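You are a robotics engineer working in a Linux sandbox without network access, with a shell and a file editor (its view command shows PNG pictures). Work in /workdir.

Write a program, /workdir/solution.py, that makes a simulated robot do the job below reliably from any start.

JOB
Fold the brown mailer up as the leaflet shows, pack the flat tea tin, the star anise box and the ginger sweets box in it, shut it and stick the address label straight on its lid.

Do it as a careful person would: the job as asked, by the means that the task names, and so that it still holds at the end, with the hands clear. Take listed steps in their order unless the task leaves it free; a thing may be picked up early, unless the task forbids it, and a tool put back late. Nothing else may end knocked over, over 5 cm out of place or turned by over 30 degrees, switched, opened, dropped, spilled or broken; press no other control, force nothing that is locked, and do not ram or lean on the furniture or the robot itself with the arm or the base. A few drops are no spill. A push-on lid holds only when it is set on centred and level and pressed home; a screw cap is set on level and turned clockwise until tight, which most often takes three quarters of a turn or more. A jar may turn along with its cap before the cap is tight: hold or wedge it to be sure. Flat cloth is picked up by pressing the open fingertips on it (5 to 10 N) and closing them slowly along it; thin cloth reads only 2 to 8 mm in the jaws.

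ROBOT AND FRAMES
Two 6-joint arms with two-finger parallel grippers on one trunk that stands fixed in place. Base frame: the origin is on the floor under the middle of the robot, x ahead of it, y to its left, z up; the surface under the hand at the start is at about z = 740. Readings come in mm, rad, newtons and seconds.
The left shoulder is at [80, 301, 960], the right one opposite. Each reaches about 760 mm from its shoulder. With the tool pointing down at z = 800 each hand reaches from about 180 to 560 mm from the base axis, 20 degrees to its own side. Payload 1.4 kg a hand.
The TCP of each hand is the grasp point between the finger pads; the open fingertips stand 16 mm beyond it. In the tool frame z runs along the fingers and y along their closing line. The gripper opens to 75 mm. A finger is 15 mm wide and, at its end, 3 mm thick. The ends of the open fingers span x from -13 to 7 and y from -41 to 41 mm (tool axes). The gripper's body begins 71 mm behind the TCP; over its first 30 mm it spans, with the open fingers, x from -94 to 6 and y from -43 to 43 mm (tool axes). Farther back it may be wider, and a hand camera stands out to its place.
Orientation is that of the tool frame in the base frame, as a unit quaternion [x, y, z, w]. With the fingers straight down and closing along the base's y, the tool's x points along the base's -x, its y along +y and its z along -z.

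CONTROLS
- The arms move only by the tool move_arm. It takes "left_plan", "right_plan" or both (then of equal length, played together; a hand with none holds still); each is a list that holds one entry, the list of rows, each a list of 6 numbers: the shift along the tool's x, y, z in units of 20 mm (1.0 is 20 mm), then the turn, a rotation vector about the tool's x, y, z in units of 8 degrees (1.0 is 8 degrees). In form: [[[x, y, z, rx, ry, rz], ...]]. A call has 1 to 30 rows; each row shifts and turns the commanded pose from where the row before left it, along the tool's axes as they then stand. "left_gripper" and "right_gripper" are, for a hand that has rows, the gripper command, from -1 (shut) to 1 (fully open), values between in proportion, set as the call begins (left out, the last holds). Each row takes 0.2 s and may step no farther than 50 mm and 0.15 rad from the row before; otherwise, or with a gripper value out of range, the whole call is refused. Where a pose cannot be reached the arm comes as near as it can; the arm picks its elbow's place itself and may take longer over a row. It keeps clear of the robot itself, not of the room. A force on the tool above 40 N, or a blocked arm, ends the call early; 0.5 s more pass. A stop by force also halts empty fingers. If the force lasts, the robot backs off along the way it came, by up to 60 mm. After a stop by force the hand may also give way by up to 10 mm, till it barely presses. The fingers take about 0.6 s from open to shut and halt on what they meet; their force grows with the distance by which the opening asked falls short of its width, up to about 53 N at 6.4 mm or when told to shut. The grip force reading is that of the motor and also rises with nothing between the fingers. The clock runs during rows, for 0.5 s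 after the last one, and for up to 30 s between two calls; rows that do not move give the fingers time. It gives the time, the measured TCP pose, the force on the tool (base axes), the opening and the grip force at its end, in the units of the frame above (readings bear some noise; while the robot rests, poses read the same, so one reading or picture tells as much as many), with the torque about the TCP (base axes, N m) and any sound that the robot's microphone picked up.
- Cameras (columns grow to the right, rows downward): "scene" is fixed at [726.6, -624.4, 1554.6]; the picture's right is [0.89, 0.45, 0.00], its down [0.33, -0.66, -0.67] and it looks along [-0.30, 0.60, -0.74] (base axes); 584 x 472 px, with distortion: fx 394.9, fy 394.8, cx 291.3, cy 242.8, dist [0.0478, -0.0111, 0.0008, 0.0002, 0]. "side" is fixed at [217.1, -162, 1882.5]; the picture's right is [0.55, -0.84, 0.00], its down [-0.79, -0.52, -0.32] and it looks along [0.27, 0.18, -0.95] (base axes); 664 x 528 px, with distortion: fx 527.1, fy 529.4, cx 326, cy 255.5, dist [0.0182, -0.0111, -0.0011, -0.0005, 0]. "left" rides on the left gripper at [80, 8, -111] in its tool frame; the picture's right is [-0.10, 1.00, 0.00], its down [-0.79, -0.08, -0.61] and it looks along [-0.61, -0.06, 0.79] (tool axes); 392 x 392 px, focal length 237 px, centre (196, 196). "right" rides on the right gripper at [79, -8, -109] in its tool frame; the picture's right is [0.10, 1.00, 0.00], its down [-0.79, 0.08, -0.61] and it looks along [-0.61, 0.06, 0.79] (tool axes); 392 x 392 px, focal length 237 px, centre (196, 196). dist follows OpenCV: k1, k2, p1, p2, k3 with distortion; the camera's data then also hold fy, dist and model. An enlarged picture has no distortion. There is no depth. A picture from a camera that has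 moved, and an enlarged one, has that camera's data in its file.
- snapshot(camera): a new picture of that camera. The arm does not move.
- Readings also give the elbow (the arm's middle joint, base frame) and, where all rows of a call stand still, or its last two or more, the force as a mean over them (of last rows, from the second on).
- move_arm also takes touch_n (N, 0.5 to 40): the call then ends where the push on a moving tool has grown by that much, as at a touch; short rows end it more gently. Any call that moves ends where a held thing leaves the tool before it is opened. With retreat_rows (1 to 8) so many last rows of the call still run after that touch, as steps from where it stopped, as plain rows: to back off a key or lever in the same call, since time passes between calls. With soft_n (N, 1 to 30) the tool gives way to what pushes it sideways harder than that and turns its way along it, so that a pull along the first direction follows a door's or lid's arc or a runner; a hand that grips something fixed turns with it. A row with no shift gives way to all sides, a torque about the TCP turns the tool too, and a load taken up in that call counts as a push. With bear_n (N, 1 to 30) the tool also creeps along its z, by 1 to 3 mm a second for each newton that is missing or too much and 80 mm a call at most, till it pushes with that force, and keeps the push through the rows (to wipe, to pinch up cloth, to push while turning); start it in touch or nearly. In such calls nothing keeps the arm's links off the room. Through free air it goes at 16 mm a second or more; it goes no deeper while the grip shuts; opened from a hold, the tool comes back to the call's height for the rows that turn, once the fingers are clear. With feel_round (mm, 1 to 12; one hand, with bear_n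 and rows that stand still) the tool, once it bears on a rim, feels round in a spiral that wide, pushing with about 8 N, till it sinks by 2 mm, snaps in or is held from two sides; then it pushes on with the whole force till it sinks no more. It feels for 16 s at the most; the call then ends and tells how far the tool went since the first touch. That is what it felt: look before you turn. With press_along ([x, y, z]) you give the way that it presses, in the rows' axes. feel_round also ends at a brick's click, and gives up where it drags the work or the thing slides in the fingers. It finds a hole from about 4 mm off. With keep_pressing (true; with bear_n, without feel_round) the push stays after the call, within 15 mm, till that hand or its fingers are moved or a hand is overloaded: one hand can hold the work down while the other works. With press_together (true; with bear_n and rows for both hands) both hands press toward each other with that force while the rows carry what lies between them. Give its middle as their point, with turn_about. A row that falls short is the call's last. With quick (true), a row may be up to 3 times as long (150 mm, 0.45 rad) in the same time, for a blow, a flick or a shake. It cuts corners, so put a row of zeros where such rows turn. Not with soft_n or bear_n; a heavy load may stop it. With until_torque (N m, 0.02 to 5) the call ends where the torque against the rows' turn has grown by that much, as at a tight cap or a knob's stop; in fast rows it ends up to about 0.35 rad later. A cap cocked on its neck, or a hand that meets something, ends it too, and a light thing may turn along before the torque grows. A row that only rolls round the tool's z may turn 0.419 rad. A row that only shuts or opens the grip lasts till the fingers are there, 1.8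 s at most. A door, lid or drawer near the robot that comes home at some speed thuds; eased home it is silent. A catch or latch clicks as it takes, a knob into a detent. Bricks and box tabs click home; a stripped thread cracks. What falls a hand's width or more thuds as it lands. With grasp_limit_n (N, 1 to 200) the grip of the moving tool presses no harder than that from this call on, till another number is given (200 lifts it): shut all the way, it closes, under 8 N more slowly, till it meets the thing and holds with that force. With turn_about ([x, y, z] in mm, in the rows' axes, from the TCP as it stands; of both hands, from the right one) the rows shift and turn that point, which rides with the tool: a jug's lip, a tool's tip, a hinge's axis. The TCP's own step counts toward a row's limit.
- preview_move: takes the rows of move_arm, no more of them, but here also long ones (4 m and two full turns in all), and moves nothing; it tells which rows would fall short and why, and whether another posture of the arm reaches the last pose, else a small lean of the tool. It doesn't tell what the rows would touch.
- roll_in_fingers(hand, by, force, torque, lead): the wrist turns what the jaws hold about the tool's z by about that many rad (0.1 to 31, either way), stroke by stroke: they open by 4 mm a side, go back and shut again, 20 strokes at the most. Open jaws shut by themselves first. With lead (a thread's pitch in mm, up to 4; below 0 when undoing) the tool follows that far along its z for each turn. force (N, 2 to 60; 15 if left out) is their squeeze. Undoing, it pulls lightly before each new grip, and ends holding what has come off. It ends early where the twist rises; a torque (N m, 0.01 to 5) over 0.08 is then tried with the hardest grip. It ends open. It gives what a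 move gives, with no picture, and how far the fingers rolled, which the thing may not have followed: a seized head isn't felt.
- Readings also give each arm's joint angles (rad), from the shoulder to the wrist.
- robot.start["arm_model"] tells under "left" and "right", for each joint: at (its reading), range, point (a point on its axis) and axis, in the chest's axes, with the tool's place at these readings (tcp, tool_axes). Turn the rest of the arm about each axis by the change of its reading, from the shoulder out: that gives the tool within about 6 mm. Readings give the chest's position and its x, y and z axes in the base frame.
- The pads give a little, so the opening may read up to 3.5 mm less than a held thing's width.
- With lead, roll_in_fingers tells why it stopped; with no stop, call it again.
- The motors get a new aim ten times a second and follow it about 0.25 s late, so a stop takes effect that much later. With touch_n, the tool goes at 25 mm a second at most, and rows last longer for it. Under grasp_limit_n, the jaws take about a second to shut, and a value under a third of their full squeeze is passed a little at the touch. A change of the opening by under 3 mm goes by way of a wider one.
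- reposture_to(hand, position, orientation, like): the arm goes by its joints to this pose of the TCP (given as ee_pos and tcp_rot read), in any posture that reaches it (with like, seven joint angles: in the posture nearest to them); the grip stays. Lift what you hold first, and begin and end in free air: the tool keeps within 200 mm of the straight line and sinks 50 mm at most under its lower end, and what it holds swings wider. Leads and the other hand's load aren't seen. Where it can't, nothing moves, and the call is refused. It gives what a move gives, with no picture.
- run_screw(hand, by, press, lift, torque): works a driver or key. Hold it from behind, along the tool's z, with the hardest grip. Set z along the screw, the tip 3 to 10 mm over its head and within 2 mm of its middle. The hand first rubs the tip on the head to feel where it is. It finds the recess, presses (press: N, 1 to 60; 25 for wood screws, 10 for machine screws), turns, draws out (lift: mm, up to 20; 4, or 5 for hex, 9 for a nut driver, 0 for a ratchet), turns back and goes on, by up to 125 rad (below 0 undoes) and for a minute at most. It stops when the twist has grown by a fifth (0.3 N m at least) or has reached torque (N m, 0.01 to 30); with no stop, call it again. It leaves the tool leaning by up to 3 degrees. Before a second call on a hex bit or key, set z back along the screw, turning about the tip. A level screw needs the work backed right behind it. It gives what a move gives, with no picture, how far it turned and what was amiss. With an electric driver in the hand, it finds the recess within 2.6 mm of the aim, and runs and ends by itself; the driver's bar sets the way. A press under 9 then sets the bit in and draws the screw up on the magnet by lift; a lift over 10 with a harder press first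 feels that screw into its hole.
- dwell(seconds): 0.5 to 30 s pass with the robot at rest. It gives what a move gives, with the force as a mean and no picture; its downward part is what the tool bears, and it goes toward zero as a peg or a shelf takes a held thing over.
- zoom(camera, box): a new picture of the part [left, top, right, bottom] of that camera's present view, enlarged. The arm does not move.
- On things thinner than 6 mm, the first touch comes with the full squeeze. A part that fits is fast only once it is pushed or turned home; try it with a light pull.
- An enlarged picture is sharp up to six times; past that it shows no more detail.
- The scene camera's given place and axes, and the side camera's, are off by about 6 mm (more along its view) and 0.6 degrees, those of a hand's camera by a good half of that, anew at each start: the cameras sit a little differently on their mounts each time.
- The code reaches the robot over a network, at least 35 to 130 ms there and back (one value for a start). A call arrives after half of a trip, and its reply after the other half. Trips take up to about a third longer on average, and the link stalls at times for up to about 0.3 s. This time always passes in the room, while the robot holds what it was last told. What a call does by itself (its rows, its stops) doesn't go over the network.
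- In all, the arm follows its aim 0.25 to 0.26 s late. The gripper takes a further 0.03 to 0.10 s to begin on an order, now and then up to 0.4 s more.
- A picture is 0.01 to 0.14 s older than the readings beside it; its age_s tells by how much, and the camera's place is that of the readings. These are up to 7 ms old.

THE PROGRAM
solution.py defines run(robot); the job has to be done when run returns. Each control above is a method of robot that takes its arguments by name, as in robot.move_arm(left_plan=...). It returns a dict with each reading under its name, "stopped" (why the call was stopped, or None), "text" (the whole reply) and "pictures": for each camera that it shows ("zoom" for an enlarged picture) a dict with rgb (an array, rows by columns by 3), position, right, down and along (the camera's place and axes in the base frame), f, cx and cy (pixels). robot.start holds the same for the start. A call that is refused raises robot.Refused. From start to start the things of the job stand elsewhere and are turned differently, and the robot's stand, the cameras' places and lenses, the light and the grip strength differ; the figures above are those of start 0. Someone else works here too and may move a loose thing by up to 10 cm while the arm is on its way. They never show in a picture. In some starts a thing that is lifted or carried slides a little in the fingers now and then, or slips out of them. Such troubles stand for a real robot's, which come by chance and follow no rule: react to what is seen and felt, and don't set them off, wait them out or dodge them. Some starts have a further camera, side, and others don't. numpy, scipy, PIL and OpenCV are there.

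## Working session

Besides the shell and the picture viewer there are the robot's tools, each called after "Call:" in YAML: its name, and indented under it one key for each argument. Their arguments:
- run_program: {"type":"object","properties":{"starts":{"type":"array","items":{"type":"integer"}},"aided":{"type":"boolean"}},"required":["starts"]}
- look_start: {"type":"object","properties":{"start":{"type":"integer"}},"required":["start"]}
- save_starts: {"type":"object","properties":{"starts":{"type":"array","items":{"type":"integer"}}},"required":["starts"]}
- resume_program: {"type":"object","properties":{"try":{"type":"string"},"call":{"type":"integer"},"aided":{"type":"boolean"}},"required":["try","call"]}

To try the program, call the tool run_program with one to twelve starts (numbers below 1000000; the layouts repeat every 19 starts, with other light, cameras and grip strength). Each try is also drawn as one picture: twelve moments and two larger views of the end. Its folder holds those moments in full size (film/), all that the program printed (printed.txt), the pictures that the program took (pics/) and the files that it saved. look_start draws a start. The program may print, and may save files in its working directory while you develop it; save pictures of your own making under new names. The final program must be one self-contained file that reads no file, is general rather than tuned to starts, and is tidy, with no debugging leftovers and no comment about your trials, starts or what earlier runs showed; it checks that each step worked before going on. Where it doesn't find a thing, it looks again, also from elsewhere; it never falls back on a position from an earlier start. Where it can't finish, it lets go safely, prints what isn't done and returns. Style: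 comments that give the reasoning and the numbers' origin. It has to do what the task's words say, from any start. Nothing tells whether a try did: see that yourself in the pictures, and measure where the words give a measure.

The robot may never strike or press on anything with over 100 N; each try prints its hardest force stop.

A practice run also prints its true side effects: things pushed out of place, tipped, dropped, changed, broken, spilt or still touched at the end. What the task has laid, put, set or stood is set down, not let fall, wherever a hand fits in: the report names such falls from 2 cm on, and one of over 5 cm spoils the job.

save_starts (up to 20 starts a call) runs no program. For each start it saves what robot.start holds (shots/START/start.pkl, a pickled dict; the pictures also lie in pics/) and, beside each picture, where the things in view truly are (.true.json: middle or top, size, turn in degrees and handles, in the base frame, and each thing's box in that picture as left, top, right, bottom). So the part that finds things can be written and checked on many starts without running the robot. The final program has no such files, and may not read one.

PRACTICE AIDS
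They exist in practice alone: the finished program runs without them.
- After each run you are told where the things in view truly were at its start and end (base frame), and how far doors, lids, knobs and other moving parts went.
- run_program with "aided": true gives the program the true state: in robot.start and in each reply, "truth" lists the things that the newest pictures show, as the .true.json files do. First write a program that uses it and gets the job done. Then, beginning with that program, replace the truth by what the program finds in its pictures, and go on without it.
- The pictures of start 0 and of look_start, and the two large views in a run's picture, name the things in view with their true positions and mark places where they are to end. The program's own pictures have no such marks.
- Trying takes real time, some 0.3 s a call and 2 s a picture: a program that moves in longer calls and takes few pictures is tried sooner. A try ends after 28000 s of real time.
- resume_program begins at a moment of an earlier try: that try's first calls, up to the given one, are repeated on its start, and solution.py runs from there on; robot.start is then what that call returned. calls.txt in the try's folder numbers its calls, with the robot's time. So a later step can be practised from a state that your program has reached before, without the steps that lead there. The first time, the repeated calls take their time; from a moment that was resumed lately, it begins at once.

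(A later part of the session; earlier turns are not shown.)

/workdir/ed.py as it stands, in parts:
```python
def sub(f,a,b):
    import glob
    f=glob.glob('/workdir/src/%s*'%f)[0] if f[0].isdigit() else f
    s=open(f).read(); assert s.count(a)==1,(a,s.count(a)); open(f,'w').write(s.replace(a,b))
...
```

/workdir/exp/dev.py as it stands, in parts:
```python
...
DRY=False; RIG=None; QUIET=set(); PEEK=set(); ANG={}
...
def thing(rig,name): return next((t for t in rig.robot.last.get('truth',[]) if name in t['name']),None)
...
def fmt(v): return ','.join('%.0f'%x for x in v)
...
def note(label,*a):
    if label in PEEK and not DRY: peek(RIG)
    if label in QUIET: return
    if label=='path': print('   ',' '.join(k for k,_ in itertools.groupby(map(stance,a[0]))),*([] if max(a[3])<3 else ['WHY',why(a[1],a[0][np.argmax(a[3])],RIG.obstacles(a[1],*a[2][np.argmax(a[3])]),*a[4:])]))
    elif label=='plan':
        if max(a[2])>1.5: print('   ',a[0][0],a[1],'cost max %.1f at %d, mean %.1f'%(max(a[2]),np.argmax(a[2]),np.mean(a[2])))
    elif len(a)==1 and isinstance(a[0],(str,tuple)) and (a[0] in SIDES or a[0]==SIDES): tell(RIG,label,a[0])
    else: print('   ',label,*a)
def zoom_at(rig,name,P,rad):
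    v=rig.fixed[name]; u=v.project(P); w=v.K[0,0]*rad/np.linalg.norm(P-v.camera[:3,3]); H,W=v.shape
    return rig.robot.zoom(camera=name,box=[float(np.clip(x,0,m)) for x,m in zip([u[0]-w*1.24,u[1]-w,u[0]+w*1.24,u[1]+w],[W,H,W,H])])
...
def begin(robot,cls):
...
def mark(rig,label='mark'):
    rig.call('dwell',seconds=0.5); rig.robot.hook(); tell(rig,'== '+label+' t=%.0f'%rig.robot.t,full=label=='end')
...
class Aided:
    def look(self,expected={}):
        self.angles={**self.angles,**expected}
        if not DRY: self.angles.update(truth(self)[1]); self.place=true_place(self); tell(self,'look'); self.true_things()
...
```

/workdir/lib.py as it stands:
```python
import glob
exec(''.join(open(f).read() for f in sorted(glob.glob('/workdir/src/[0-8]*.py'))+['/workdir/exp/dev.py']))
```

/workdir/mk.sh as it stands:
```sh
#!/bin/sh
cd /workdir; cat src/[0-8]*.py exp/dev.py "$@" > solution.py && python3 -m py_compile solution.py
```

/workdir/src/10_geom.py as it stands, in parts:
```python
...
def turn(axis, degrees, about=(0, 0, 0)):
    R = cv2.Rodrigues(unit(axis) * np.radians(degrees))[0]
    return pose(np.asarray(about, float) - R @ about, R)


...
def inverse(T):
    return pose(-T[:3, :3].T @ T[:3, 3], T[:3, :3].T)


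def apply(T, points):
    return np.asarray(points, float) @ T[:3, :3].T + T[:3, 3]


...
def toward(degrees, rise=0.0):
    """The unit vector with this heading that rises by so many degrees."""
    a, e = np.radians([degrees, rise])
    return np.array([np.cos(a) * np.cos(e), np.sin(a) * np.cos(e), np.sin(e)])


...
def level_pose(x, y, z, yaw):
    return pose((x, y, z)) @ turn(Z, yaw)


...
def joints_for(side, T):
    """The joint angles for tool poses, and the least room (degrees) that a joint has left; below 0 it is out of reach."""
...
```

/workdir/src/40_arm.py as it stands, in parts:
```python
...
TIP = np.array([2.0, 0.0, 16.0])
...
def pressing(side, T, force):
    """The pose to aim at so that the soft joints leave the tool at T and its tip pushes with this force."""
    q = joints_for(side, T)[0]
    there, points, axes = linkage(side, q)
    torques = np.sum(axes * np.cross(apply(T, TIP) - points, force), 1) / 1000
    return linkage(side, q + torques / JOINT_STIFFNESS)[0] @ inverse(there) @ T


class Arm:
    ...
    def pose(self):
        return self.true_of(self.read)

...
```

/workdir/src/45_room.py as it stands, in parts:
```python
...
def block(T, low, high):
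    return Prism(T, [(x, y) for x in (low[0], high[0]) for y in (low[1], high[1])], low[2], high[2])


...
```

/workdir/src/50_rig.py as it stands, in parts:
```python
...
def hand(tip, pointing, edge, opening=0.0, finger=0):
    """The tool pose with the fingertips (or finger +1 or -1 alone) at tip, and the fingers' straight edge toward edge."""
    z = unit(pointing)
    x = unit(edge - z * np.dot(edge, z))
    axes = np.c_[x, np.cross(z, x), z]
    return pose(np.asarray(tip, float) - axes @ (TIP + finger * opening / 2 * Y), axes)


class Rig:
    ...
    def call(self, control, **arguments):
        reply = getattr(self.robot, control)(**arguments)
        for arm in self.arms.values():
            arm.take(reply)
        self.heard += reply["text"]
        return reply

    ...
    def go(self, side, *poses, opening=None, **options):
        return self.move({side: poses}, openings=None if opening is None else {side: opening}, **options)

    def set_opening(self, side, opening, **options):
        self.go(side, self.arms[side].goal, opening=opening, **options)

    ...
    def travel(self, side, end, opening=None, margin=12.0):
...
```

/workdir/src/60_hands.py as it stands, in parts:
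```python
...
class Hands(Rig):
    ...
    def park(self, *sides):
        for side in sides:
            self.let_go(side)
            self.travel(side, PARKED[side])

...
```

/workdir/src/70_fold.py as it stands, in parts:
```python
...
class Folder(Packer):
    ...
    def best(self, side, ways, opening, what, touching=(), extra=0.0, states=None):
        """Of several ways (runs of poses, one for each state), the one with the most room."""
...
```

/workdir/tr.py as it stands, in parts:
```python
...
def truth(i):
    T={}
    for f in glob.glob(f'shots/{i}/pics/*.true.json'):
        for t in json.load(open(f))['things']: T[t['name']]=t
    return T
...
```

```bash
cd /workdir; cat src/70_fold.py src/75_lid.py; cat ed.py zs.sh st.py tr.py mont.py
```

```text
# ---------------------------------------------------------------- folding the tray

SIGN = {"left": -1, "right": 1}


class Folder(Packer):
    def bent(self, **angles):
        return self.place, {**self.angles, **{name.replace("_", " "): a for name, a in angles.items()}}

    def tipped(self, panel, angles):
        """The state in which a panel next to the floor stays flat on the table and all the rest rises."""
        angles = {**self.angles, **angles}
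        return self.place @ inverse(folded(angles)[panel]), angles

    def lift_wing(self, side):
        s, wing = SIGN[side], side + " wing"
        for overtravel in (10, 12, 8, 14, 10, 12):
            self.hold(OTHER[side], "lid", [(-s * x, 195) for x in (0, 25, 50)], force=16)
            way_in, before = self.pry_wing(side, s, overtravel), self.place
            self.look({wing: 12})
            if self.angles[wing] > 7.5:
                self.go(side, *(self.place @ inverse(before) @ way_in), opening=0, step=7)
                return
        raise Trouble("no edge of the blank came off the table")

    def start_front(self, side):
        s, wing = SIGN[side], side + " wing"
        sag = {wing: self.angles[wing] + 5, "lid": 3, "back": 6}
        states = [self.bent()] + [self.tipped("front", {**sag, "front": a}) for a in range(0, 56, 5)]
        states[1:1] = [self.bent(**{name: (a + self.angles.get(name, 0)) / 2 for name, a in sag.items()})]
        self.hold(OTHER[side], "front", [(s * 30, -80)], states)
        self.sweep(side, [(s * x, 197) for x in (134, 128, 122, 116)], states, (1.5, 1.8), back_to=4, start=self.arms[side].goal)
        self.place, self.angles = self.tipped("front", {"front": 15})

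    def fold_back(self, side):
        s, flat = SIGN[side], self.place @ folded(self.angles)["front"]
        spots = [(s * 62, 256)]
        self.approach(side, self.stroke(side, 3 * spots, [(flat, {**self.angles, "back": a}) for a in (12, 20, 30)])[0])
        note("under", side)
        self.let_go(OTHER[side])
        self.place = flat
        self.look({"front": 21})
        self.push_back(side, 105, start=self.arms[side].goal)
        self.push_back(side, 149)

    def push_back(self, side, end, start=None):
        s, rest = SIGN[side], self.angles["back"]
        states = [self.bent(back=max(rest, 12))] + [self.bent(back=a, lid=8) for a in np.linspace(rest + 12, end, 10)]
        panel, spot = ("floor", (-s * 40, -10)) if end < 120 else (OTHER[side] + " wall", (-s * 135, -25))
        if end > 100:
            self.hold(OTHER[side], panel, [spot], states, force=18, lean=45)
        spots = [(s * 62, np.interp(angles["back"], (106, 135), (256, 185))) for _, angles in states]
        self.crease(side, "back", spots, states, (1.5, 2.4 if end < 120 else 4), start=start)

    def push_front(self, side, end):
        s = SIGN[side]
        states = [self.bent(front=a) for a in np.linspace(self.angles["front"], end, 8)]
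        panel, spot, x = ("floor", (-s * 25, -10), 68) if end < 120 else (OTHER[side] + " wall", (-s * 102, 25), -5)
        self.hold(OTHER[side], panel, [spot], states, force=20, lean=45)
        self.crease(side, "front", [(s * x, -118 if end < 120 else -112)], states, (6, 8) if end < 120 else (2, 12))

    def crease(self, side, name, spots, states, push, start=None):
        end = states[-1][1][name]
        self.farthest[name] = max(self.farthest.get(name, 0), end if end > 120 else end - 14)
        rest = min(springs_back_to(self.farthest[name]), end)
        back_to = sum(angles[name] < rest - 6 for _, angles in states[1:])
        self.sweep(side, spots, states, push, back_to, wait=CREEP * (end > 120), start=start)
        self.look({name: rest})

    def push_ear(self, side, wall, end):
        s, t, ear = SIGN[side], 1 if wall == "back" else -1, f"{side} {wall} ear"
        gives = 9 * (wall == "back")
        states = [self.bent()] + [self.bent(**{ear: a, wall: self.angles[wall] + gives * np.cos(np.radians(a + 30))})
                                  for a in np.linspace(self.angles.get(ear, 0) + 10, end, 11)]
        self.crease(side, ear, [(s * 134, t * 86)], states, (2.5, 3.3))

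    def best(self, side, ways, opening, what, touching=(), extra=0.0, states=None):
        """Of several ways (runs of poses, one for each state), the one with the most room."""
        ways = np.array(ways)
        states, openings = states or ways.shape[1] * [self.bent()], np.broadcast_to(opening, ways.shape[1])
        costs = np.array([strain(self.arms[side], ways[:, k], openings[k], self.obstacles(side, *state), touching)
                          for k, state in enumerate(states)])
        best = np.argmin(costs.max(0) + costs.mean(0) + extra)
        note("path", ways[best], side, states, costs[:, best], openings[np.argmax(costs[:, best])])
        self.checked(side, costs[:, best], what)
        return list(ways[best])

    def grip_front(self, side, xs=(45,), moves=(np.eye(4),), lean=45):
        """Pinch the front wall upright, with room to carry the box through these moves. Returns the poses for them."""
        self.let_go(side)
        choices = [(x, a, s) for x in xs for a in range(-40, 51, 5) for s in (1, -1)]
        grasps = [pose((SIGN[side] * x, -59.1, 36)) @ turn(Y, SIGN[side] * a) @ hand((0, 0, 0), -Z, s * X) for x, a, s in choices]
        way = self.best(side, [[self.place @ D @ G for D in moves] for G in grasps], 4, "hold the front wall", ["front"],
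                        [((a - lean) / 14) ** 2 for _, a, _ in choices],
                        [(self.place @ D, {**self.angles, "front": 90}) for D in moves])
        outward = pose(-35 * np.cos(np.radians(self.angles["front"])) * self.place[:3, 1])
        self.travel(side, pose(55 * Z) @ outward @ way[0], opening=44)
        self.go(side, outward @ way[0], way[0], step=12)
        self.set_opening(side, 0)
        self.holding[side], self.angles["front"] = (22, [50 * Z - 20 * way[0][:3, 2]]), 90
        return way

    def grip_ears(self, side):
        """Pinch both ears of one side and draw them down to the floor, which stands the front and the back upright."""
        self.let_go(side)
        ways = [[self.place @ pose((SIGN[side] * 90, 32, z)) @ turn(X, lean) @ hand((0, 0, 0), -Z, -Y) for z in (88, 28)]
                for lean in (38, 45, 50)]
        above, T = self.best(side, ways, 30, "hold the ears", (side + " front ear", side + " back ear"))
        self.travel(side, above, opening=30)
        for _ in range(1):
            self.go(side, T, opening=30, step=12)
            self.set_opening(side, 0, grasp_limit_n=15)
            self.go(side, pressing(side, pose(-9 * Z) @ T, -7 * Z), step=4)
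            note("drawn", side)
        self.set_opening(side, 0, grasp_limit_n=200)
        self.holding[side] = 22, [50 * Z]
        self.look({"front": 91, "back": 91})

    def start_sides(self, side):
        self.park(OTHER[side])
        tilts = [turn(Y, s * a, (s * 93.3, 0, 0)) for s in (-1, 1) for a in (0, 20, 40, 20, 0)]
        self.go(side, *self.grip_front(side, (-30, 0, 30), tilts, lean=20), step=12, swing=5)
        self.look({"left wall": 14, "right wall": 14})

    def raise_side(self, side):
        s, wall, rim, liner = SIGN[side], side + " wall", side + " rim", side + " liner"
        states = [self.bent(**{wall: a}) for a in np.linspace(self.angles[wall], 92, 7)]
        self.crease(side, wall, [(s * 222, -10)], states, (1.5, 2.2))

    def roll(self, side, opening, leans):
        """Stand a side wall up and turn its liner inward with one of the open fingers. Returns the poses of the stages.

        leans gives, for each turn of the liner against the wall, how far the hand leans outward.
        """
        s, wall, rim, liner = SIGN[side], side + " wall", side + " rim", side + " liner"
        rest, curl = self.angles[wall], self.angles.get(rim, 0) + self.angles.get(liner, 0)
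        lean = np.interp(curl, list(leans), list(leans.values()))
        stages = [(w, curl, max(lean + (90 - w) / 4, 90 - w - curl)) for w in (rest - 5, (rest + 90) / 2, 90)]
        stages += [(90, a, out) for a, out in leans.items() if a > curl + 5]
        states = [self.bent(**{wall: w, rim: 0.6 * a, liner: 0.4 * a}) for w, a, _ in stages]
        frames = [folded(angles)[liner] for _, angles in states]
        # While the wall is low, the liner's edge rests on the finger's tapering back and the tip stands off.
        tips = [pose(apply(F, (s * 211, 0, -0.45 * max(105 - w - a - out, 0)))) @ turn(Y, s * out)
                for F, (w, a, out) in zip(frames, stages)]
        choices = [(y, lean, flip) for y in (-16, -6, 4) for lean in (18, 25, 32, 39) for flip in (1, -1)]
        ways = [[self.place @ T @ pose((s * opening / 2, y, 0)) @ turn(X, lean) @ hand((0, 0, 0), -Z, flip * Y) for T in tips]
                for y, lean, flip in choices]
        way = self.best(side, ways, opening, "roll the liner over", (wall, rim, liner), [abs(c[0]) / 30 for c in choices], states)
        self.travel(side, way[0] @ pose(-20 * Z), opening=opening)
        self.go(side, *way[:3], step=8, swing=4)
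        for T, F in zip(way[3:], frames[3:]):
            self.go(side, pressing(side, T, 6 * (self.place @ F)[:3, 2]), step=8, swing=4)
            note("roll", side)
        return way

    def crease_rim(self, side):
        way = self.roll(side, 30, {0: 48, 25: 42, 45: 32, 62: 20, 78: 7, 90: 0})
        for force in (10, 16):
            self.go(side, pressing(side, pose(-4 * Z) @ way[-1], -force * Z), step=5)
            note("swept", side)
        self.go(side, *way[:3:-1], *way[1::-1], way[0] @ pose(-20 * Z), step=12)
        self.look({side + " wall": 50, side + " rim": 52, side + " liner": 15})

    def roll_liner(self, side):
        s = SIGN[side]
        upright = self.roll(side, 60, {20: 42, 50: 33, 70: 28, 90: 22, 108: 12, 122: 0})[-1][:3, :3]

        def astride(opening, z):
            return pose(apply(self.place, (s * (95 - opening / 2), -6, z)) - upright @ TIP, upright)

        for opening, z in ((43, 50), (34, 42), (25, 36)):
            self.go(side, pressing(side, astride(opening, z), -4 * Z), opening=opening, step=12)
            note("roll", side)
        self.heard = ""
        for squeeze in (10, 15, 20, 25, 25):
            for opening, z in ((20, 37), (16, 40), (12, 42), (0, 44)):
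                self.go(side, astride(max(opening, 9), z), opening=opening, grasp_limit_n=25)
            note("roll", side)
            self.set_opening(side, 16)
            self.set_opening(side, 0, grasp_limit_n=squeeze)
            self.go(side, pressing(side, astride(9, 34), -squeeze * Z), step=3)
            note("wiped", side)
            if self.heard.count("click") >= 2:
                break
            self.go(side, astride(22, 36), opening=24)
        else:
            raise Trouble(f"the {side} liner's tabs did not click into their slots")
        self.go(side, astride(9, 34), opening=24, grasp_limit_n=200)
        self.holding[side] = 22, [50 * Z]
        self.look({f"{side} {name}": 90 for name in ("wall", "rim", "liner", "front ear", "back ear")})

    def carry(self, side, goal):
        """Take the box to another place by the wall that this hand pinches."""
        held = inverse(self.place) @ self.arms[side].goal
        self.go(side, *(pose(z * Z) @ P @ held for P, z in ((self.place, 10), (goal, 10), (goal, 0))), step=20, swing=5)
        self.place = goal
        self.look()


# ---------------------------------------------------------------- shutting the lid

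class Closer(Folder):
    def push_wing(self, side, end):
        wing = side + " wing"
        states = [self.bent()] + [self.bent(**{wing: a, "lid": self.angles["lid"] + 7 * np.cos(np.radians(a))})
                                  for a in np.linspace(self.angles.get(wing, 0) + 10, end, 11)]
        self.crease(side, wing, [(SIGN[side] * 132, 188)], states, (3.5, 4.5))

    def bend_flap(self, side):
        """Pinch the flap and turn it forward as far as the wrist goes, bearing down so that the box stays put."""
        s, rest = SIGN[side], self.angles.get("flap", 0)
        stages = [(rest, 42), *((a, 0) for a in np.linspace(rest, 76, 7)), (60, 0), (42, 0), (42, 42)]
        states = [self.bent(flap=a) for a, _ in stages]
        ways = [[self.place @ folded(angles)["flap"] @ hand((s * 35, 282, CARD / 2), toward(-90 - s * lean), flip * X) @ pose(-back * Z)
                 for (_, angles), (_, back) in zip(states, stages)] for lean in range(25, 61, 7) for flip in (1, -1)]
        way = self.best(side, ways, 10, "bend the flap", ["flap"], states=states)
        self.travel(side, way[0], opening=40)
        self.go(side, way[1], step=12)
        self.set_opening(side, 0)
        self.go(side, *(pressing(side, T, -5 * Z) for T in way[1:8]), step=8, swing=5)
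        note("swept", side)
        self.call("dwell", seconds=CREEP)
        self.go(side, *way[8:10], step=10)
        self.set_opening(side, 30)
        self.go(side, way[10])
        self.look({"flap": 40})

    def tuck(self, side):
        """Catch the flap and the lid as a wedge between the fingertips, lower it into the box and press the lid shut."""
        s, lid, rest = SIGN[side], self.angles["lid"], self.angles["flap"]

        def on_flap(a):
            return np.array([0, 242.8, CARD / 2]) + spin(0, np.radians(a)) @ (0, np.interp(a, (90, 126), (51, 47)), -CARD / 2)

        # Each stage: the angles of lid and flap, the opening, the hand's tilt off the lid and its outer fingertip.
        catch = [(lid, max(a, rest), 62, 0, on_flap(a) - 62 * Z) for a in (rest - 14, 60, 85, 107, 124)]
        catch += [(lid, 126, opening, tilt, on_flap(126) - spin(0, np.radians(-tilt)) @ Z * opening) for opening, tilt in ((50, 10), (42, 20))]
        lower = [(a, *catch[-1][1:]) for a in (20, 36, 52, 68)]
        on_lid = catch[-1][4] * (1, 1, 0)
        release = [(a, 110, opening, dip + a - 90, on_lid) for a, opening, dip in ((70, 45, 58), (72, 51, 68), (74, 58, 76), (77, 68, 80))]
        stages = catch + lower + release + [(a, 180 - a, 68, a - 10, on_lid) for a in (84, 90)]
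        states = [self.bent(lid=a, flap=b) for a, b, *_ in stages]
        choices = [(lean, flip) for lean in (10, 20, 30, 40) for flip in (1, -1)]
        ways = [[self.place @ folded(angles)["lid"] @ pose(tip) @ turn(X, -tilt) @ hand((0, 0, opening / 2), toward(-90 - s * lean), flip * X)
                 for (_, angles), (_, _, opening, tilt, tip) in zip(states, stages)] for lean, flip in choices]
        way = self.best(side, ways, [stage[2] for stage in stages], "tuck the flap in", ("flap", "lid"), [c[0] / 40 for c in choices], states)
        self.travel(side, way[0], opening=62)
        for k, (T, stage, (_, angles)) in list(enumerate(zip(way, stages, states)))[1:]:
            frame = self.place @ folded(angles)["lid"]
            push = -4 * Z if k < len(catch) else 4 * frame[:3, 2] - np.interp(stage[0], (20, 60), (5, 0)) * frame[:3, 1]
            aim = pressing(side, T, push)
            self.go(side, aim, opening=stage[2], step=8, swing=5) or self.go(side, aim, opening=stage[2])
            note("swept" if k in (4, 6, 8, 10, 12, 14) else "lid", side)
        for force in (8, 14):
            self.go(side, pressing(side, way[-1], -force * Z), step=4)
            note("lid", side)
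        self.call("dwell", seconds=CREEP)
        self.go(side, way[-1], pose(70 * Z) @ way[-1])
        self.look({"lid": 90, "flap": 90})
def sub(f,a,b):
    import glob
    f=glob.glob('/workdir/src/%s*'%f)[0] if f[0].isdigit() else f
    s=open(f).read(); assert s.count(a)==1,(a,s.count(a)); open(f,'w').write(s.replace(a,b))
def between(f,a,b,new):
    import glob
    f=glob.glob('/workdir/src/%s*'%f)[0] if f[0].isdigit() else f
    s=open(f).read(); i=s.index(a); j=s.index(b,i) if b else len(s); open(f,'w').write(s[:i]+new+s[j:])
#!/bin/sh
# montage of the last run's zooms: zs.sh cols scale [sed-range]
cd /workdir; d=${D:-$(ls -dt runs/* | head -1)}; python3 mont.py v/a.png $1 $2 $(ls $d/pics/*.png | grep -v /000_ | sed -n "${3:-1,\$}p")
"""st.py RUN side calls... : aim vs reading from saved states"""
import sys
exec(open('lib.py').read())
run=glob.glob(f'runs/{int(sys.argv[1].split(":")[0]):03d}_*'+('t'+sys.argv[1].split(":")[1] if ':' in sys.argv[1] else ''))[0]; side=sys.argv[2]
for c in sys.argv[3:]:
    t=[float(l.split()[1]) for l in open(run+'/calls.txt') if l.split()[0]==c][0]
    fs=[f for f in glob.glob('state/*.pkl') if abs(float(os.path.basename(f).split('_')[0])-t)<0.45 and pickle.load(open(f,'rb'))[0]==int(c)]
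    n,st=pickle.load(open(max(fs,key=os.path.getmtime),'rb')); st=thaw(st); a=st['arms'][side]; B=inverse(st['place'])
    print(c,'tip',apply(B@a.pose,TIP),'goal',apply(B@a.goal,TIP),'q',np.degrees(joints_for(side,a.aim)[0]),'dq',np.degrees(joints_for(side,a.read)[0]-joints_for(side,a.aim)[0]),a.force)
import json,glob,pickle,numpy as np
def truth(i):
    T={}
    for f in glob.glob(f'shots/{i}/pics/*.true.json'):
        for t in json.load(open(f))['things']: T[t['name']]=t
    return T
if __name__=='__main__':
  for i in range(19):
    T=truth(i)
    s=pickle.load(open(f'shots/{i}/start.pkl','rb'))
    print(i,' | '.join(f"{n[:6]} {T[n]['centre']} {T[n]['size']} {T[n]['yaw']}" for n in ['brown mailer','flat tea tin','star anise box','ginger sweets box','address label'] if n in T).replace('.0',''))
    print('    ',s['left_ee_pos'],s['right_ee_pos'],s['chest position'],s['chest axes'][0],len(T))
  for n,t in truth(15).items(): print(t)
import sys
from PIL import Image, ImageDraw
def mont(files,out,cols=3,scale=1.0):
    ims=[Image.open(f).convert('RGB') for f in files]
    ims=[im.resize((int(im.width*scale),int(im.height*scale)),Image.LANCZOS) for im in ims]
    w=max(i.width for i in ims);h=max(i.height for i in ims)
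    W=Image.new('RGB',(w*min(cols,len(ims)),h*((len(ims)+cols-1)//cols)))
    for k,im in enumerate(ims):
        ImageDraw.Draw(im).text((3,3),files[k].split('/')[-1][:-4],fill=(255,0,255))
        W.paste(im,(w*(k%cols),h*(k//cols)))
    W.save(out); print(W.size)
if __name__=='__main__':
    mont(sys.argv[4:],sys.argv[1],int(sys.argv[2]),float(sys.argv[3]))
```

```bash
cd /workdir; cat runs/044*/printed.txt; ls runs/044*/ runs/044*/pics; ./zs.sh 3 0.7 '7,$'
```

```text
#419 look: box 405,105,741 y-86
#422 at [[387.0, -320.0, 815.0], -79.0, 0, [814.0, 816.0]] tip 355,-326,817 F -2,1,2 22.0
#424 shut [[394.0, -319.0, 824.0], -80.0, 0, [815.0, 833.0]] tip 360,-324,827 F -5,-4,10 0.3
#426 up [[391.0, -320.0, 825.0], -80.0, 1, [815.0, 835.0]] tip 357,-324,829 F 3,-2,-3 0.3
#428 up [[390.0, -320.0, 830.0], -80.0, 17, [815.0, 846.0]] tip 357,-325,840 F 1,-1,-3 0.3
#430 up [[392.0, -321.0, 840.0], -80.0, 33, [815.0, 866.0]] tip 362,-324,860 F -1,-1,-2 0.3
#432 up [[399.0, -321.0, 858.0], -80.0, 46, [826.0, 890.0]] tip 375,-323,885 F -1,-1,-2 0.3
#434 wait [[399.0, -321.0, 858.0], -80.0, 46, [826.0, 890.0]] tip 375,-323,885 F -0,-0,-2 0.3
#438 == end t=1093: box 405,105,741 y-86 back=91 flap=88 front=89 LBear=90 LFear=90 Lliner=99 Lrim=80 Lwall=90 Lwing=89 lid=91 RBear=90 RFear=90 Rliner=99 Rrim=80 Rwall=90 Rwing=89
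runs/044_start5/:
calls.txt
film
film.png
pics
printed.txt
solution.py

runs/044_start5/pics:
495_zoom.json
495_zoom.png
497_zoom.json
497_zoom.png
499_zoom.json
499_zoom.png
501_zoom.json
501_zoom.png
503_zoom.json
503_zoom.png
505_zoom.json
505_zoom.png
507_zoom.json
507_zoom.png
508_zoom.json
508_zoom.png
509_right.json
509_right.png
(1392, 366)
```

View /workdir/v/a.png

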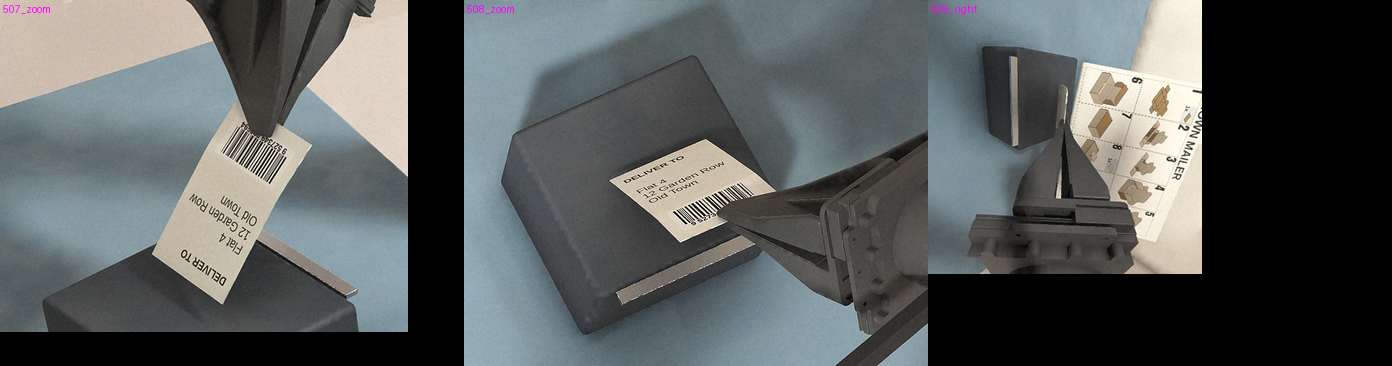

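```bash
cd /workdir; python3 - <<'E'
from tr import truth
T=truth(5)
for n in T:
    if 'label' in n or 'leaflet' in n or n=='brown mailer' or 'lid' in n: print(T[n])
E
ls v | head -50; ls runs | head -12
```

```text
{'name': 'brown mailer', 'centre': [351.0, 77.0, 741.0], 'size': [186.0, 118.0, 3.0], 'yaw': -101.0, 'tilt': 0, 'foot_top_z': [740.0, 743.0], 'box': [0, 50, 92, 148]}
{'name': 'address label', 'centre': [387.0, -320.0, 815.0], 'size': [60.0, 90.0, 0.0], 'yaw': -79.0, 'tilt': 0, 'foot_top_z': [814.0, 816.0]}
a.png
blank.png
m0.png
m1.png
002_start11
003_start14
004_start5
005_start1
005_start14
005_start5
006_start5
007_start5
008_start5
009_start5
010_start5
011_start5
```

```bash
cd /workdir; ls runs/002_start11/pics runs/003_start14/pics | head -60; ls runs | tail -30 | tr '\n' ' '; ls old pics | head -40
```

```text
runs/002_start11/pics:
000_left.json
000_left.png
000_right.json
000_right.png
000_scene.json
000_scene.png
000_side.json
000_side.png
001_zoom.json
001_zoom.png
002_zoom.json
002_zoom.png
003_zoom.json
003_zoom.png
004_zoom.json
004_zoom.png
005_zoom.json
005_zoom.png
006_zoom.json
006_zoom.png
007_zoom.json
007_zoom.png
008_zoom.json
008_zoom.png
009_zoom.json
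009_zoom.png

runs/003_start14/pics:
000_left.json
000_left.png
000_right.json
000_right.png
000_scene.json
000_scene.png
000_side.json
000_side.png
015_start5 016_start5 017_start5 018_start5 019_start5 020_start5 021_start5 022_start5 023_start5 024_start5 025_start5 026_start5 027_start5 028_start5 029_start5 030_start5 031_start5 032_start5 033_start5 034_start5 035_start5 036_start5 037_start5 038_start5 039_start5 040_start5 041_start5 042_start5 043_start5 044_start5 old:
75_lid_v2.py
cal1.py
cal2.py
cal3.py
cal_out.pkl
geo0.py
kin0.py
reach.py
rect.py
rect2.py
src0

pics:
```

```bash
cd /workdir; D=runs/002_start11 ./zs.sh 3 0.8
```

```text
(1401, 1140)
```

View /workdir/v/a.png

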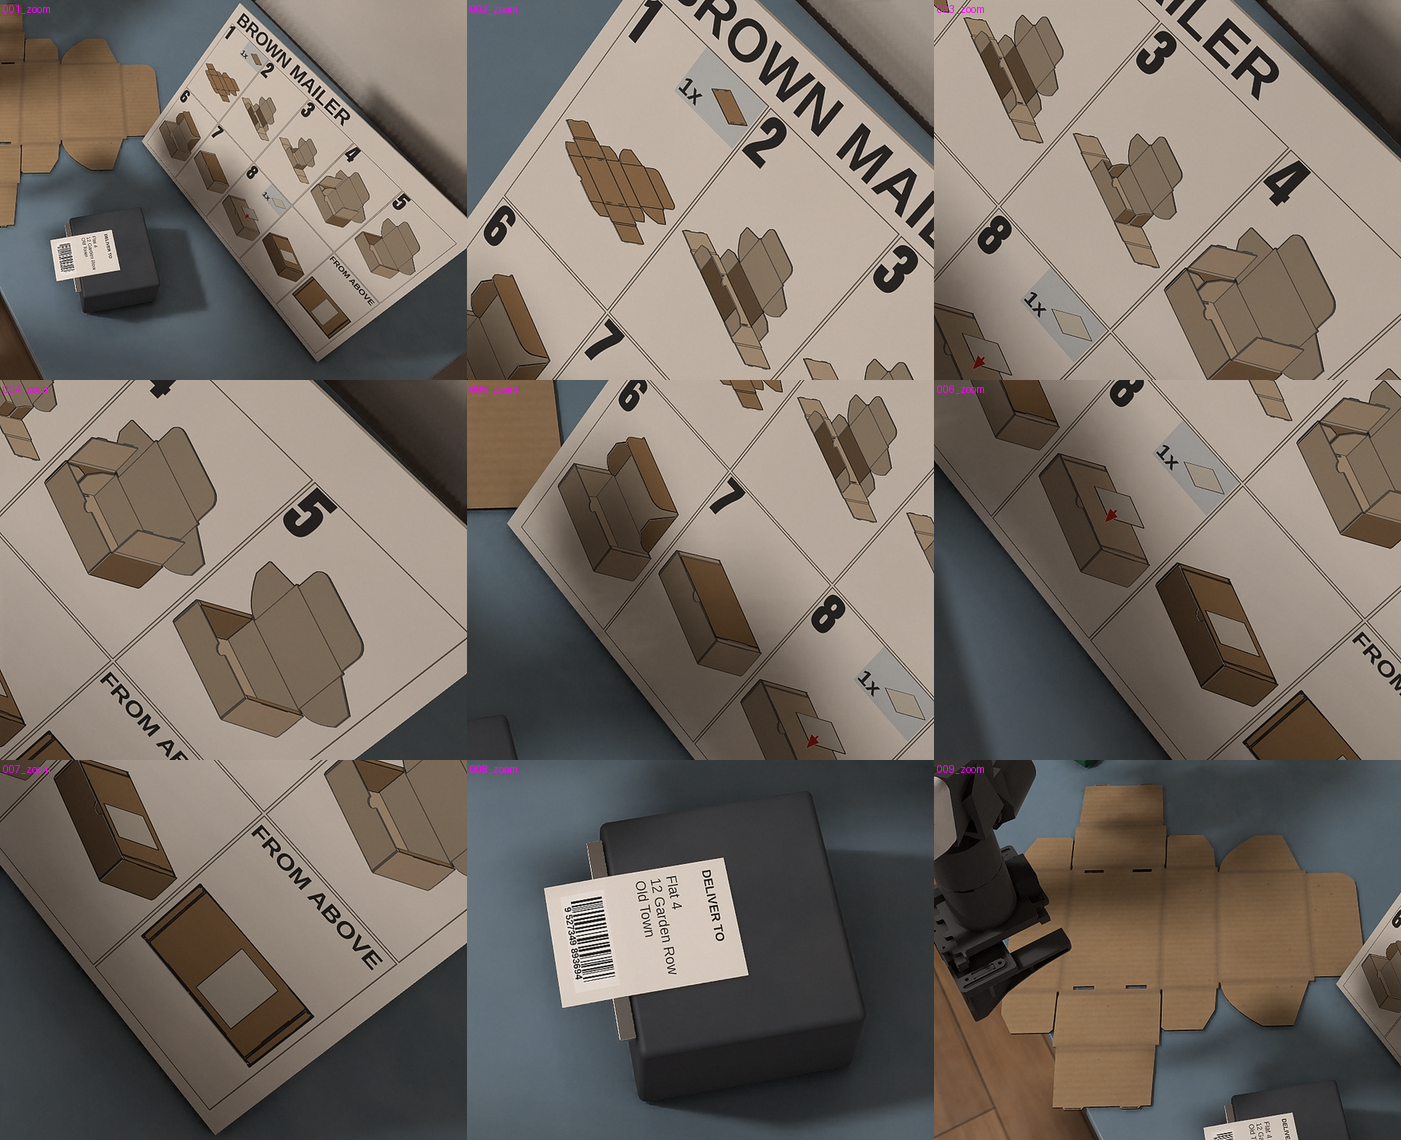

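```bash
cd /workdir; python3 - <<'E'
import cv2,numpy as np
H=cv2.getPerspectiveTransform(np.float32([(200,884),(141,935),(247,1066),(314,1017)]),np.float32([(-94.7,60.5),(-94.7,-60.5),(94.7,-60.5),(94.7,60.5)]))
p=cv2.perspectiveTransform(np.float32([[(239,949),(196,986),(232,1029),(278,991)]]),H)[0];print(p,p.mean(0))
E
cp exp/a.py old/label_pick.py
cat > exp/a.py <<'E'
class J(Aided,Closer): pass
def lab(rig,s,pic=True,side='right'):
    if DRY: return
    t=thing(rig,'address label'); a=rig.arms[side]; B=inverse(rig.place)
    print('#%d'%rig.robot.n,s,t and [fmt(apply(B,t['centre']))]+[t[k] for k in('yaw','tilt','foot_top_z')],'tip',fmt(apply(B@a.pose,TIP)),'F',fmt(a.force),a.opening)
    if pic: zoom_at(rig,'scene',apply(rig.place,(19,-10,85)),90)
def run(robot):
    rig=begin(robot,J); rig.look(); side='right'; arm=rig.arms[side]; G=rig.G
    Lt=rig.place@pose((19,-4,72))
    def at(a,r=79): return Lt@pose((0,78-r*np.cos(np.radians(a)),r*np.sin(np.radians(a))))@G
    rig.go(side,pose(35*Z)@arm.goal,pose(25*Z)@at(46),step=25); lab(rig,'over')
    for a in (46,30,15,3):
        rig.go(side,at(a),step=6); lab(rig,'lay %d'%a)
    T=rig.place@hand((19,5,72),toward(0,-60),-X)
    ways=[[rig.place@hand((19,y,z),toward(h,-d),toward(h+e)) for y,z in((30,100),(30,72),(-8,72))] for h in(-45,-30,-15,0,15) for d in (45,55,65) for e in (0,90,180,270)]
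    w=rig.best('left',ways,0,'press the label',['lid'])
    rig.travel('left',w[0],opening=0); rig.go('left',w[1],pressing('left',w[1],-6*Z),step=6); lab(rig,'press',side='left')
    rig.go('left',pose(8*Z)@w[1],pose(8*Z)@w[2],w[2],pressing('left',w[2],-6*Z),step=6); lab(rig,'press',side='left')
    rig.go(side,pose(3*Z)@at(3),opening=8); lab(rig,'open')
    for d in (8,16,30):
        rig.go(side,pose(3*Z-d*Lt[:3,1])@at(3),step=5); lab(rig,'back')
    mark(rig,'end')
E
./mk.sh exp/a.py; python3 dry.py 44 438
```

```text
[[-10.600624  41.919037]
 [ -8.513709 -43.84078 ]
 [ 53.324734 -42.736065]
 [ 50.787594  45.573757]] [21.249498   0.2289877]
  !! #439 {'right room': -5.5}
  !! #440 {'right room': -5.6}
  !! #441 {'right room': -6.9}
  !! #442 {'right room': -7.7}
  !! #443 {'right room': -8.0}
    -116/65/-180
  !! #447 {'right room': -8.0}
  !! #448 {'right room': -8.9}
  !! #449 {'right room': -9.8}
  !! #450 {'right room': -11.4}
dry ok: 13 calls, 25 s, cpu 0
```

```bash
cd /workdir; cat > src/78_label.py <<'E'


# ---------------------------------------------------------------- the label
# Its frame lies at its middle, with y toward the end that still sticks to the feeder.

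LABEL_HALF = np.array([30.0, 45.0])
# Where the leaflet's view from above has it.
LABEL_ON_LID = pose((20, 0, 72))
PINCH_Y = -33.0


class Labeller(Closer):
    def take_label(self):
        side, free = "right", LABEL_HALF[1] - PINCH_Y
        choices = [(tilt, skew, flip) for tilt in (40, 45) for skew in range(-60, 61, 8) for flip in (1, -1)]
        grasps = [pose((0, PINCH_Y, 3)) @ turn(X, -tilt) @ hand((0, 0, 0), toward(90 + skew), flip * X) for tilt, skew, flip in choices]
        stations = [self.label @ pose(-25 * Y), self.label, self.label @ pose((0, 20, 70)), self.place @ LABEL_ON_LID @ pose((0, 24, 80)), self.place @ LABEL_ON_LID]
        way = self.best(side, [[S @ G for S in stations] for G in grasps], (22, 22, 0, 0, 0), "take the label", ["lid", "feeder"],
                        [(c[1] / 50) ** 2 for c in choices])
        self.G = pose(-3 * Z) @ inverse(self.label) @ way[1]
        self.travel(side, way[0], opening=22, margin=25)
        self.go(side, way[1], step=8)
        note("lab", side)
        self.set_opening(side, 0)
        note("lab", side)
        self.go(side, *(self.label @ pose((0, z * z / 250, z)) @ self.G for z in (10, 25, 45, 70)), pose(20 * Z) @ way[2], step=6)
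        note("lab", side)
E
cat > exp/a.py <<'E'
class J(Aided,Labeller): pass
def lab(rig,s,pic=True,side='right'):
    if DRY: return
    if pic: zoom_at(rig,'scene',apply(rig.arms['right'].pose,TIP)+(25,0,0),90); rig.call('dwell',seconds=0.5)
    t=thing(rig,'address label'); a=rig.arms[side]; B=inverse(rig.place)
    print('#%d'%rig.robot.n,s,t and [fmt(apply(B,t['centre']))]+[t[k] for k in('yaw','tilt','foot_top_z')],'tip',fmt(apply(B@a.pose,TIP)),'F',fmt(a.force),a.opening)
def run(robot):
    rig=begin(robot,J); rig.look(); side='right'; arm=rig.arms[side]
    rig.park('left')
    t=thing(rig,'address label'); rig.label=L=level_pose(*t['centre'],t['yaw']); rig.things['feeder']=block(L,(-55,-20,-75),(55,93,-1))
    rig.take_label(); G=rig.G; lab(rig,'taken')
    Lt=rig.place@LABEL_ON_LID
    def at(a,r=79): return Lt@pose((0,78-r*np.cos(np.radians(a)),r*np.sin(np.radians(a))))@G
    rig.travel(side,pose(25*Z)@at(48),margin=40); lab(rig,'over')
    for a in (48,30,15,3):
        rig.go(side,at(a),step=6); lab(rig,'lay %d'%a)
    ways=[[rig.place@hand((20,y,z),toward(h,-d),toward(h+e)) for y,z in((30,100),(30,72),(-8,72))] for h in(-45,-30,-15,0,15) for d in (45,55,65) for e in (0,90,180,270)]
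    w=rig.best('left',ways,0,'press the label',['lid'])
    rig.travel('left',w[0],opening=0); rig.go('left',w[1],pressing('left',w[1],-6*Z),step=6); lab(rig,'press',side='left')
    rig.go('left',pose(8*Z)@w[1],pose(8*Z)@w[2],w[2],pressing('left',w[2],-6*Z),step=6); lab(rig,'press',side='left')
    rig.go(side,pose(3*Z)@at(3),opening=8); lab(rig,'open')
    for d in (8,16,30):
        rig.go(side,pose(3*Z-d*Lt[:3,1])@at(3),step=5); lab(rig,'back')
    mark(rig,'end')
E
./mk.sh exp/a.py; python3 dry.py 43 419
```

```text
    28/44/102 21/44/102 WHY 28/44/102 room 3
    r take the label cost max 43.4 at 0, mean 10.4Traceback (most recent call last):
  File "/workdir/dry.py", line 31, in <module>
    t0=time.time(); m=Mock(); run(m); print('dry ok: %d calls, %.0f s, cpu %.0f'%(m.n-n,m.t-t,time.time()-t0))
                              ~~~^^^
  File "<string>", line 1376, in run
  File "<string>", line 1228, in take_label
  File "<string>", line 1036, in best
  File "<string>", line 764, in checked
Trouble: the right hand has no room to take the label
```

```bash
cd /workdir; cat > /tmp/t.py <<'E'
exec(open('lib.py').read())
from tr import truth as tt
def G(t,s,f): return pose((0,-33,3))@turn(X,-t)@hand((0,0,0),toward(90+s),f*X)
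for yaw in(-80,-88,-96):
  P=level_pose(410,100,740,yaw)@LABEL_ON_LID
  for f in(1,-1):
    for t in (30,40,50):
        print('lay',yaw,f,t,[int(min(joints_for('right',S@G(t,s,f))[1] for S in(P,P@pose((0,24,80)),P@pose((0,-25,5))))) for s in range(-60,61,10)])
for i in range(19):
    t=tt(i).get('address label')
    if not t: continue
    L=level_pose(*t['centre'],t['yaw'])
    for f in(-1,):
      print(i,t['centre'][:2],t['yaw'],f,[[int(min(joints_for('right',S@G(tau,s,f))[1] for S in(L,L@pose((0,-20,0))))) for s in range(0,61,10)] for tau in (45,55)])
E
python3 /tmp/t.py
```

```text
lay -80 1 30 [-220, -159, -86, -9, 26, 31, 38, 47, 44, 33, 23, 14, 8]
lay -80 1 40 [-219, -160, -95, -28, 31, 40, 47, 55, 49, 41, 36, 30, 21]
lay -80 1 50 [-222, -168, -109, -50, 13, 38, 54, 63, 55, 47, 41, 38, 35]
lay -80 -1 30 [-101, -42, -55, -57, -35, -17, -5, 1, 6, 10, 12, 13, 11]
lay -80 -1 40 [-109, -51, -61, -50, -34, -20, -10, -3, 2, 5, 8, 9, 8]
lay -80 -1 50 [-122, -67, -57, -44, -31, -21, -12, -6, -1, 2, 4, 5, 4]
lay -88 1 30 [-256, -203, -139, -66, 16, 28, 33, 40, 49, 38, 26, 15, 6]
lay -88 1 40 [-255, -203, -142, -76, -11, 38, 42, 49, 55, 46, 39, 29, 18]
lay -88 1 50 [-257, -207, -151, -92, -33, 24, 45, 58, 61, 51, 44, 38, 30]
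lay -88 -1 30 [-139, -84, -40, -59, -55, -35, -19, -8, 0, 4, 7, 8, 4]
lay -88 -1 40 [-146, -91, -52, -60, -50, -35, -23, -13, -6, -1, 1, 2, 2]
lay -88 -1 50 [-157, -103, -61, -56, -45, -34, -24, -16, -10, -6, -3, -2, -2]
lay -96 1 30 [-289, -242, -185, -120, -47, 27, 29, 34, 41, 46, 31, 19, 7]
lay -96 1 40 [-287, -240, -185, -122, -56, 16, 39, 44, 50, 53, 44, 32, 18]
lay -96 1 50 [-288, -243, -190, -131, -71, -12, 34, 54, 60, 57, 47, 40, 29]
lay -96 -1 30 [-175, -123, -66, -43, -61, -55, -35, -20, -9, -2, 1, 4, 0]
lay -96 -1 40 [-181, -128, -70, -54, -60, -51, -37, -25, -16, -9, -5, -2, -2]
lay -96 -1 50 [-189, -137, -81, -60, -57, -47, -37, -28, -20, -15, -11, -9, -8]
0 [527.0, -213.0] -126.0 -1 [[-27, -18, -10, -5, -1, 0, 0], [-27, -19, -13, -9, -6, -4, -5]]
1 [298.0, -366.0] -94.0 -1 [[-1, 7, 17, 27, 34, 33, 19], [4, 12, 20, 29, 39, 33, 21]]
2 [559.0, -215.0] -67.0 -1 [[47, 51, 47, 38, 30, 24, -36], [48, 53, 52, 44, 36, 12, -46]]
3 [328.0, -390.0] -99.0 -1 [[0, 8, 17, 28, 32, 30, 21], [8, 14, 22, 32, 38, 35, 21]]
4 [394.0, -282.0] -84.0 -1 [[4, 9, 17, 26, 30, 25, 23], [13, 18, 24, 32, 36, 31, 27]]
5 [387.0, -320.0] -79.0 -1 [[10, 19, 29, 35, 31, 29, 12], [18, 26, 34, 43, 38, 29, 12]]
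6 [457.0, -408.0] -60.0 -1 [[45, 42, 33, 12, -10, -40, -85], [55, 47, 30, 11, -10, -41, -85]]
7 [506.0, -357.0] -69.0 -1 [[47, 46, 40, 35, 18, -12, -58], [54, 55, 48, 33, 13, -20, -61]]
8 [445.0, -363.0] -108.0 -1 [[12, 13, 17, 23, 30, 26, 18], [21, 22, 25, 30, 37, 30, 22]]
9 [355.0, -408.0] -52.0 -1 [[43, 37, 22, 8, -5, -19, -36], [52, 38, 24, 11, -2, -16, -33]]
10 [501.0, -246.0] -93.0 -1 [[23, 25, 28, 33, 39, 28, 19], [22, 27, 32, 37, 41, 31, 22]]
11 [452.0, -264.0] -110.0 -1 [[1, 9, 10, 11, 15, 20, 26], [1, 8, 14, 18, 20, 25, 26]]
12 [409.0, -266.0] -65.0 -1 [[18, 27, 38, 35, 32, 22, 2], [26, 34, 44, 43, 37, 21, 3]]
13 [313.0, -247.0] -99.0 -1 [[-8, -12, -13, -8, 0, 10, 19], [-1, -4, -5, -1, 5, 14, 23]]
14 [379.0, -316.0] -55.0 -1 [[31, 42, 40, 30, 15, 0, -14], [35, 46, 44, 30, 16, 2, -12]]
15 [513.0, -286.0] -93.0 -1 [[27, 29, 33, 40, 36, 26, 18], [29, 33, 38, 43, 39, 30, 22]]
16 [294.0, -424.0] -66.0 -1 [[37, 43, 30, 18, 7, -3, -14], [37, 44, 32, 21, 9, -1, -12]]
17 [456.0, -252.0] -115.0 -1 [[-8, 0, 6, 9, 12, 16, 19], [-8, -1, 5, 10, 13, 16, 18]]
18 [504.0, -234.0] -108.0 -1 [[1, 7, 12, 16, 19, 21, 23], [0, 6, 11, 15, 18, 21, 22]]
```

```bash
cd /workdir; cat > /tmp/t.py <<'E'
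exec(open('lib.py').read())
from tr import truth as tt
def G(t,s,f): return pose((0,-33,3))@turn(X,-t)@hand((0,0,0),toward(90+s),f*X)
for i in range(19):
    t=tt(i).get('address label')
    if not t: continue
    L=level_pose(*t['centre'],t['yaw'])
    for f in(1,):
      print(i,t['centre'][:2],t['yaw'],f,[[int(min(joints_for('right',S@G(tau,s,f))[1] for S in(L,L@pose((0,-20,0))))) for s in range(-20,61,15)] for tau in (45,55,65)])
E
python3 /tmp/t.py
```

```text
0 [527.0, -213.0] -126.0 1 [[23, 44, 52, 44, 32, 24], [18, 48, 61, 50, 37, 28], [9, 39, 62, 56, 43, 33]]
1 [298.0, -366.0] -94.0 1 [[-6, -10, -7, -37, -58, -44], [0, -3, 0, -23, -50, -58], [7, 5, 7, -13, -37, -56]]
2 [559.0, -215.0] -67.0 1 [[26, 20, 13, 3, -14, -43], [26, 20, 13, 2, -12, -36], [26, 20, 12, 3, -10, -30]]
3 [328.0, -390.0] -99.0 1 [[-2, -8, -6, -15, -48, -54], [5, 1, 3, -9, -36, -60], [14, 10, 12, -4, -26, -48]]
4 [394.0, -282.0] -84.0 1 [[11, 3, 0, 5, -13, -49], [19, 12, 10, 11, -9, -39], [28, 22, 21, 12, -5, -30]]
5 [387.0, -320.0] -79.0 1 [[0, -1, 2, -16, -44, -56], [9, 7, 7, -11, -35, -59], [18, 17, 8, -7, -27, -48]]
6 [457.0, -408.0] -60.0 1 [[-10, -24, -42, -61, -48, -34], [-13, -24, -38, -53, -59, -46], [-14, -22, -33, -45, -57, -57]]
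7 [506.0, -357.0] -69.0 1 [[10, 2, -9, -28, -51, -51], [9, 1, -9, -24, -43, -61], [8, 1, -8, -21, -36, -53]]
8 [445.0, -363.0] -108.0 1 [[33, 21, 14, 11, 14, 2], [40, 30, 23, 21, 21, 3], [49, 40, 34, 32, 21, 4]]
9 [355.0, -408.0] -52.0 1 [[-41, -61, -52, -39, -31, -25], [-39, -54, -61, -50, -42, -36], [-37, -48, -58, -61, -53, -47]]
10 [501.0, -246.0] -93.0 1 [[45, 34, 26, 23, 25, 14], [52, 43, 36, 33, 26, 14], [57, 49, 42, 35, 26, 14]]
11 [452.0, -264.0] -110.0 1 [[40, 36, 23, 13, 8, 9], [48, 43, 31, 21, 16, 16], [48, 51, 40, 31, 25, 23]]
12 [409.0, -266.0] -65.0 1 [[2, 2, -1, -22, -49, -53], [11, 12, 0, -18, -40, -61], [20, 14, 1, -13, -32, -51]]
13 [313.0, -247.0] -99.0 1 [[27, 12, -1, -11, -13, -6], [30, 16, 4, -3, -5, 0], [34, 22, 12, 5, 3, 3]]
14 [379.0, -316.0] -55.0 1 [[-6, -21, -43, -59, -47, -34], [-3, -18, -36, -53, -59, -46], [-2, -15, -29, -43, -56, -58]]
15 [513.0, -286.0] -93.0 1 [[42, 32, 27, 26, 18, 1], [50, 42, 35, 28, 18, 1], [50, 42, 35, 28, 18, 2]]
16 [294.0, -424.0] -66.0 1 [[-42, -58, -51, -39, -30, -25], [-36, -54, -60, -51, -43, -36], [-30, -45, -56, -61, -54, -48]]
17 [456.0, -252.0] -115.0 1 [[39, 45, 29, 17, 10, 8], [48, 51, 36, 24, 16, 13], [41, 58, 44, 33, 25, 20]]
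18 [504.0, -234.0] -108.0 1 [[40, 50, 36, 26, 21, 21], [48, 57, 44, 34, 29, 27], [41, 59, 54, 44, 37, 35]]
```

```bash
cd /workdir; cat > src/78_label.py <<'E'


# ---------------------------------------------------------------- the label
# Its frame lies at its middle, with y toward the end that still sticks to the feeder.

LABEL_HALF = np.array([30.0, 45.0])
# Where the leaflet's view from above has it.
LABEL_ON_LID = pose((20, 0, 72))
PINCH_Y = -33.0


def label_pinch(tilt, skew, flip):
    return pose(PINCH_Y * Y) @ turn(X, -tilt) @ hand((0, 0, 0), toward(90 + skew), flip * X)


def label_raised(degrees):
    """The shift of the pinched end when the label stands on its far edge at this slope."""
    free = LABEL_HALF[1] - PINCH_Y
    return pose(free * Y + (free + 1) * toward(-90, degrees))


class Labeller(Closer):
    def take_label(self):
        side, goal = "right", self.place @ LABEL_ON_LID
        # The paper bends, so the hand may take it at one tilt and lay it at another. It hangs 7 degrees steeper than the jaws.
        choices = [(take, lay, skew, flip) for take in (40, 48, 56) for lay in (24, 32, 40) for skew in range(-24, 57, 8) for flip in (1, -1)]
        ways = [[self.label @ pose(shift) @ label_pinch(take, *grasp) for shift in ((0, -25, 3), (0, 0, 3), (0, 22, 90))]
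                + [goal @ shift @ label_pinch(lay, *grasp) for shift in (pose(25 * Z) @ label_raised(lay + 7), label_raised(3))]
                for take, lay, *grasp in choices]
        way = self.best(side, ways, (22, 22, 0, 0, 0), "take the label", ["lid", "feeder"],
                        [(skew / 60) ** 2 + (take - lay) / 80 for take, lay, skew, _ in choices])
        self.way = way
        self.travel(side, way[0], opening=22, margin=25)
        self.go(side, way[1], step=8)
        note("lab", side)
        self.set_opening(side, 0)
        note("lab", side)
        self.go(side, *(pose(z * Z + z * z / 250 * self.label[:3, 1]) @ way[1] for z in (10, 25, 45, 70)), way[2], step=6)
        note("lab", side)
E
python3 - <<'E'
from ed import *
sub('exp/a.py',"G=rig.G; lab","G=inverse(rig.place@LABEL_ON_LID@label_raised(3))@rig.way[4]; lay=np.degrees(np.arccos(abs(G[2,1]))); print('lay',lay); lab")
sub('exp/a.py',"pose(25*Z)@at(48)","rig.way[3]")
sub('exp/a.py',"(48,30,15,3)","(lay+7,20,10,3)")
E
./mk.sh exp/a.py; python3 dry.py 43 419
```

```text
    25/55/102 15/40/97
lay 40.00000000000001
    -116/65/-180
dry ok: 18 calls, 42 s, cpu 1
```

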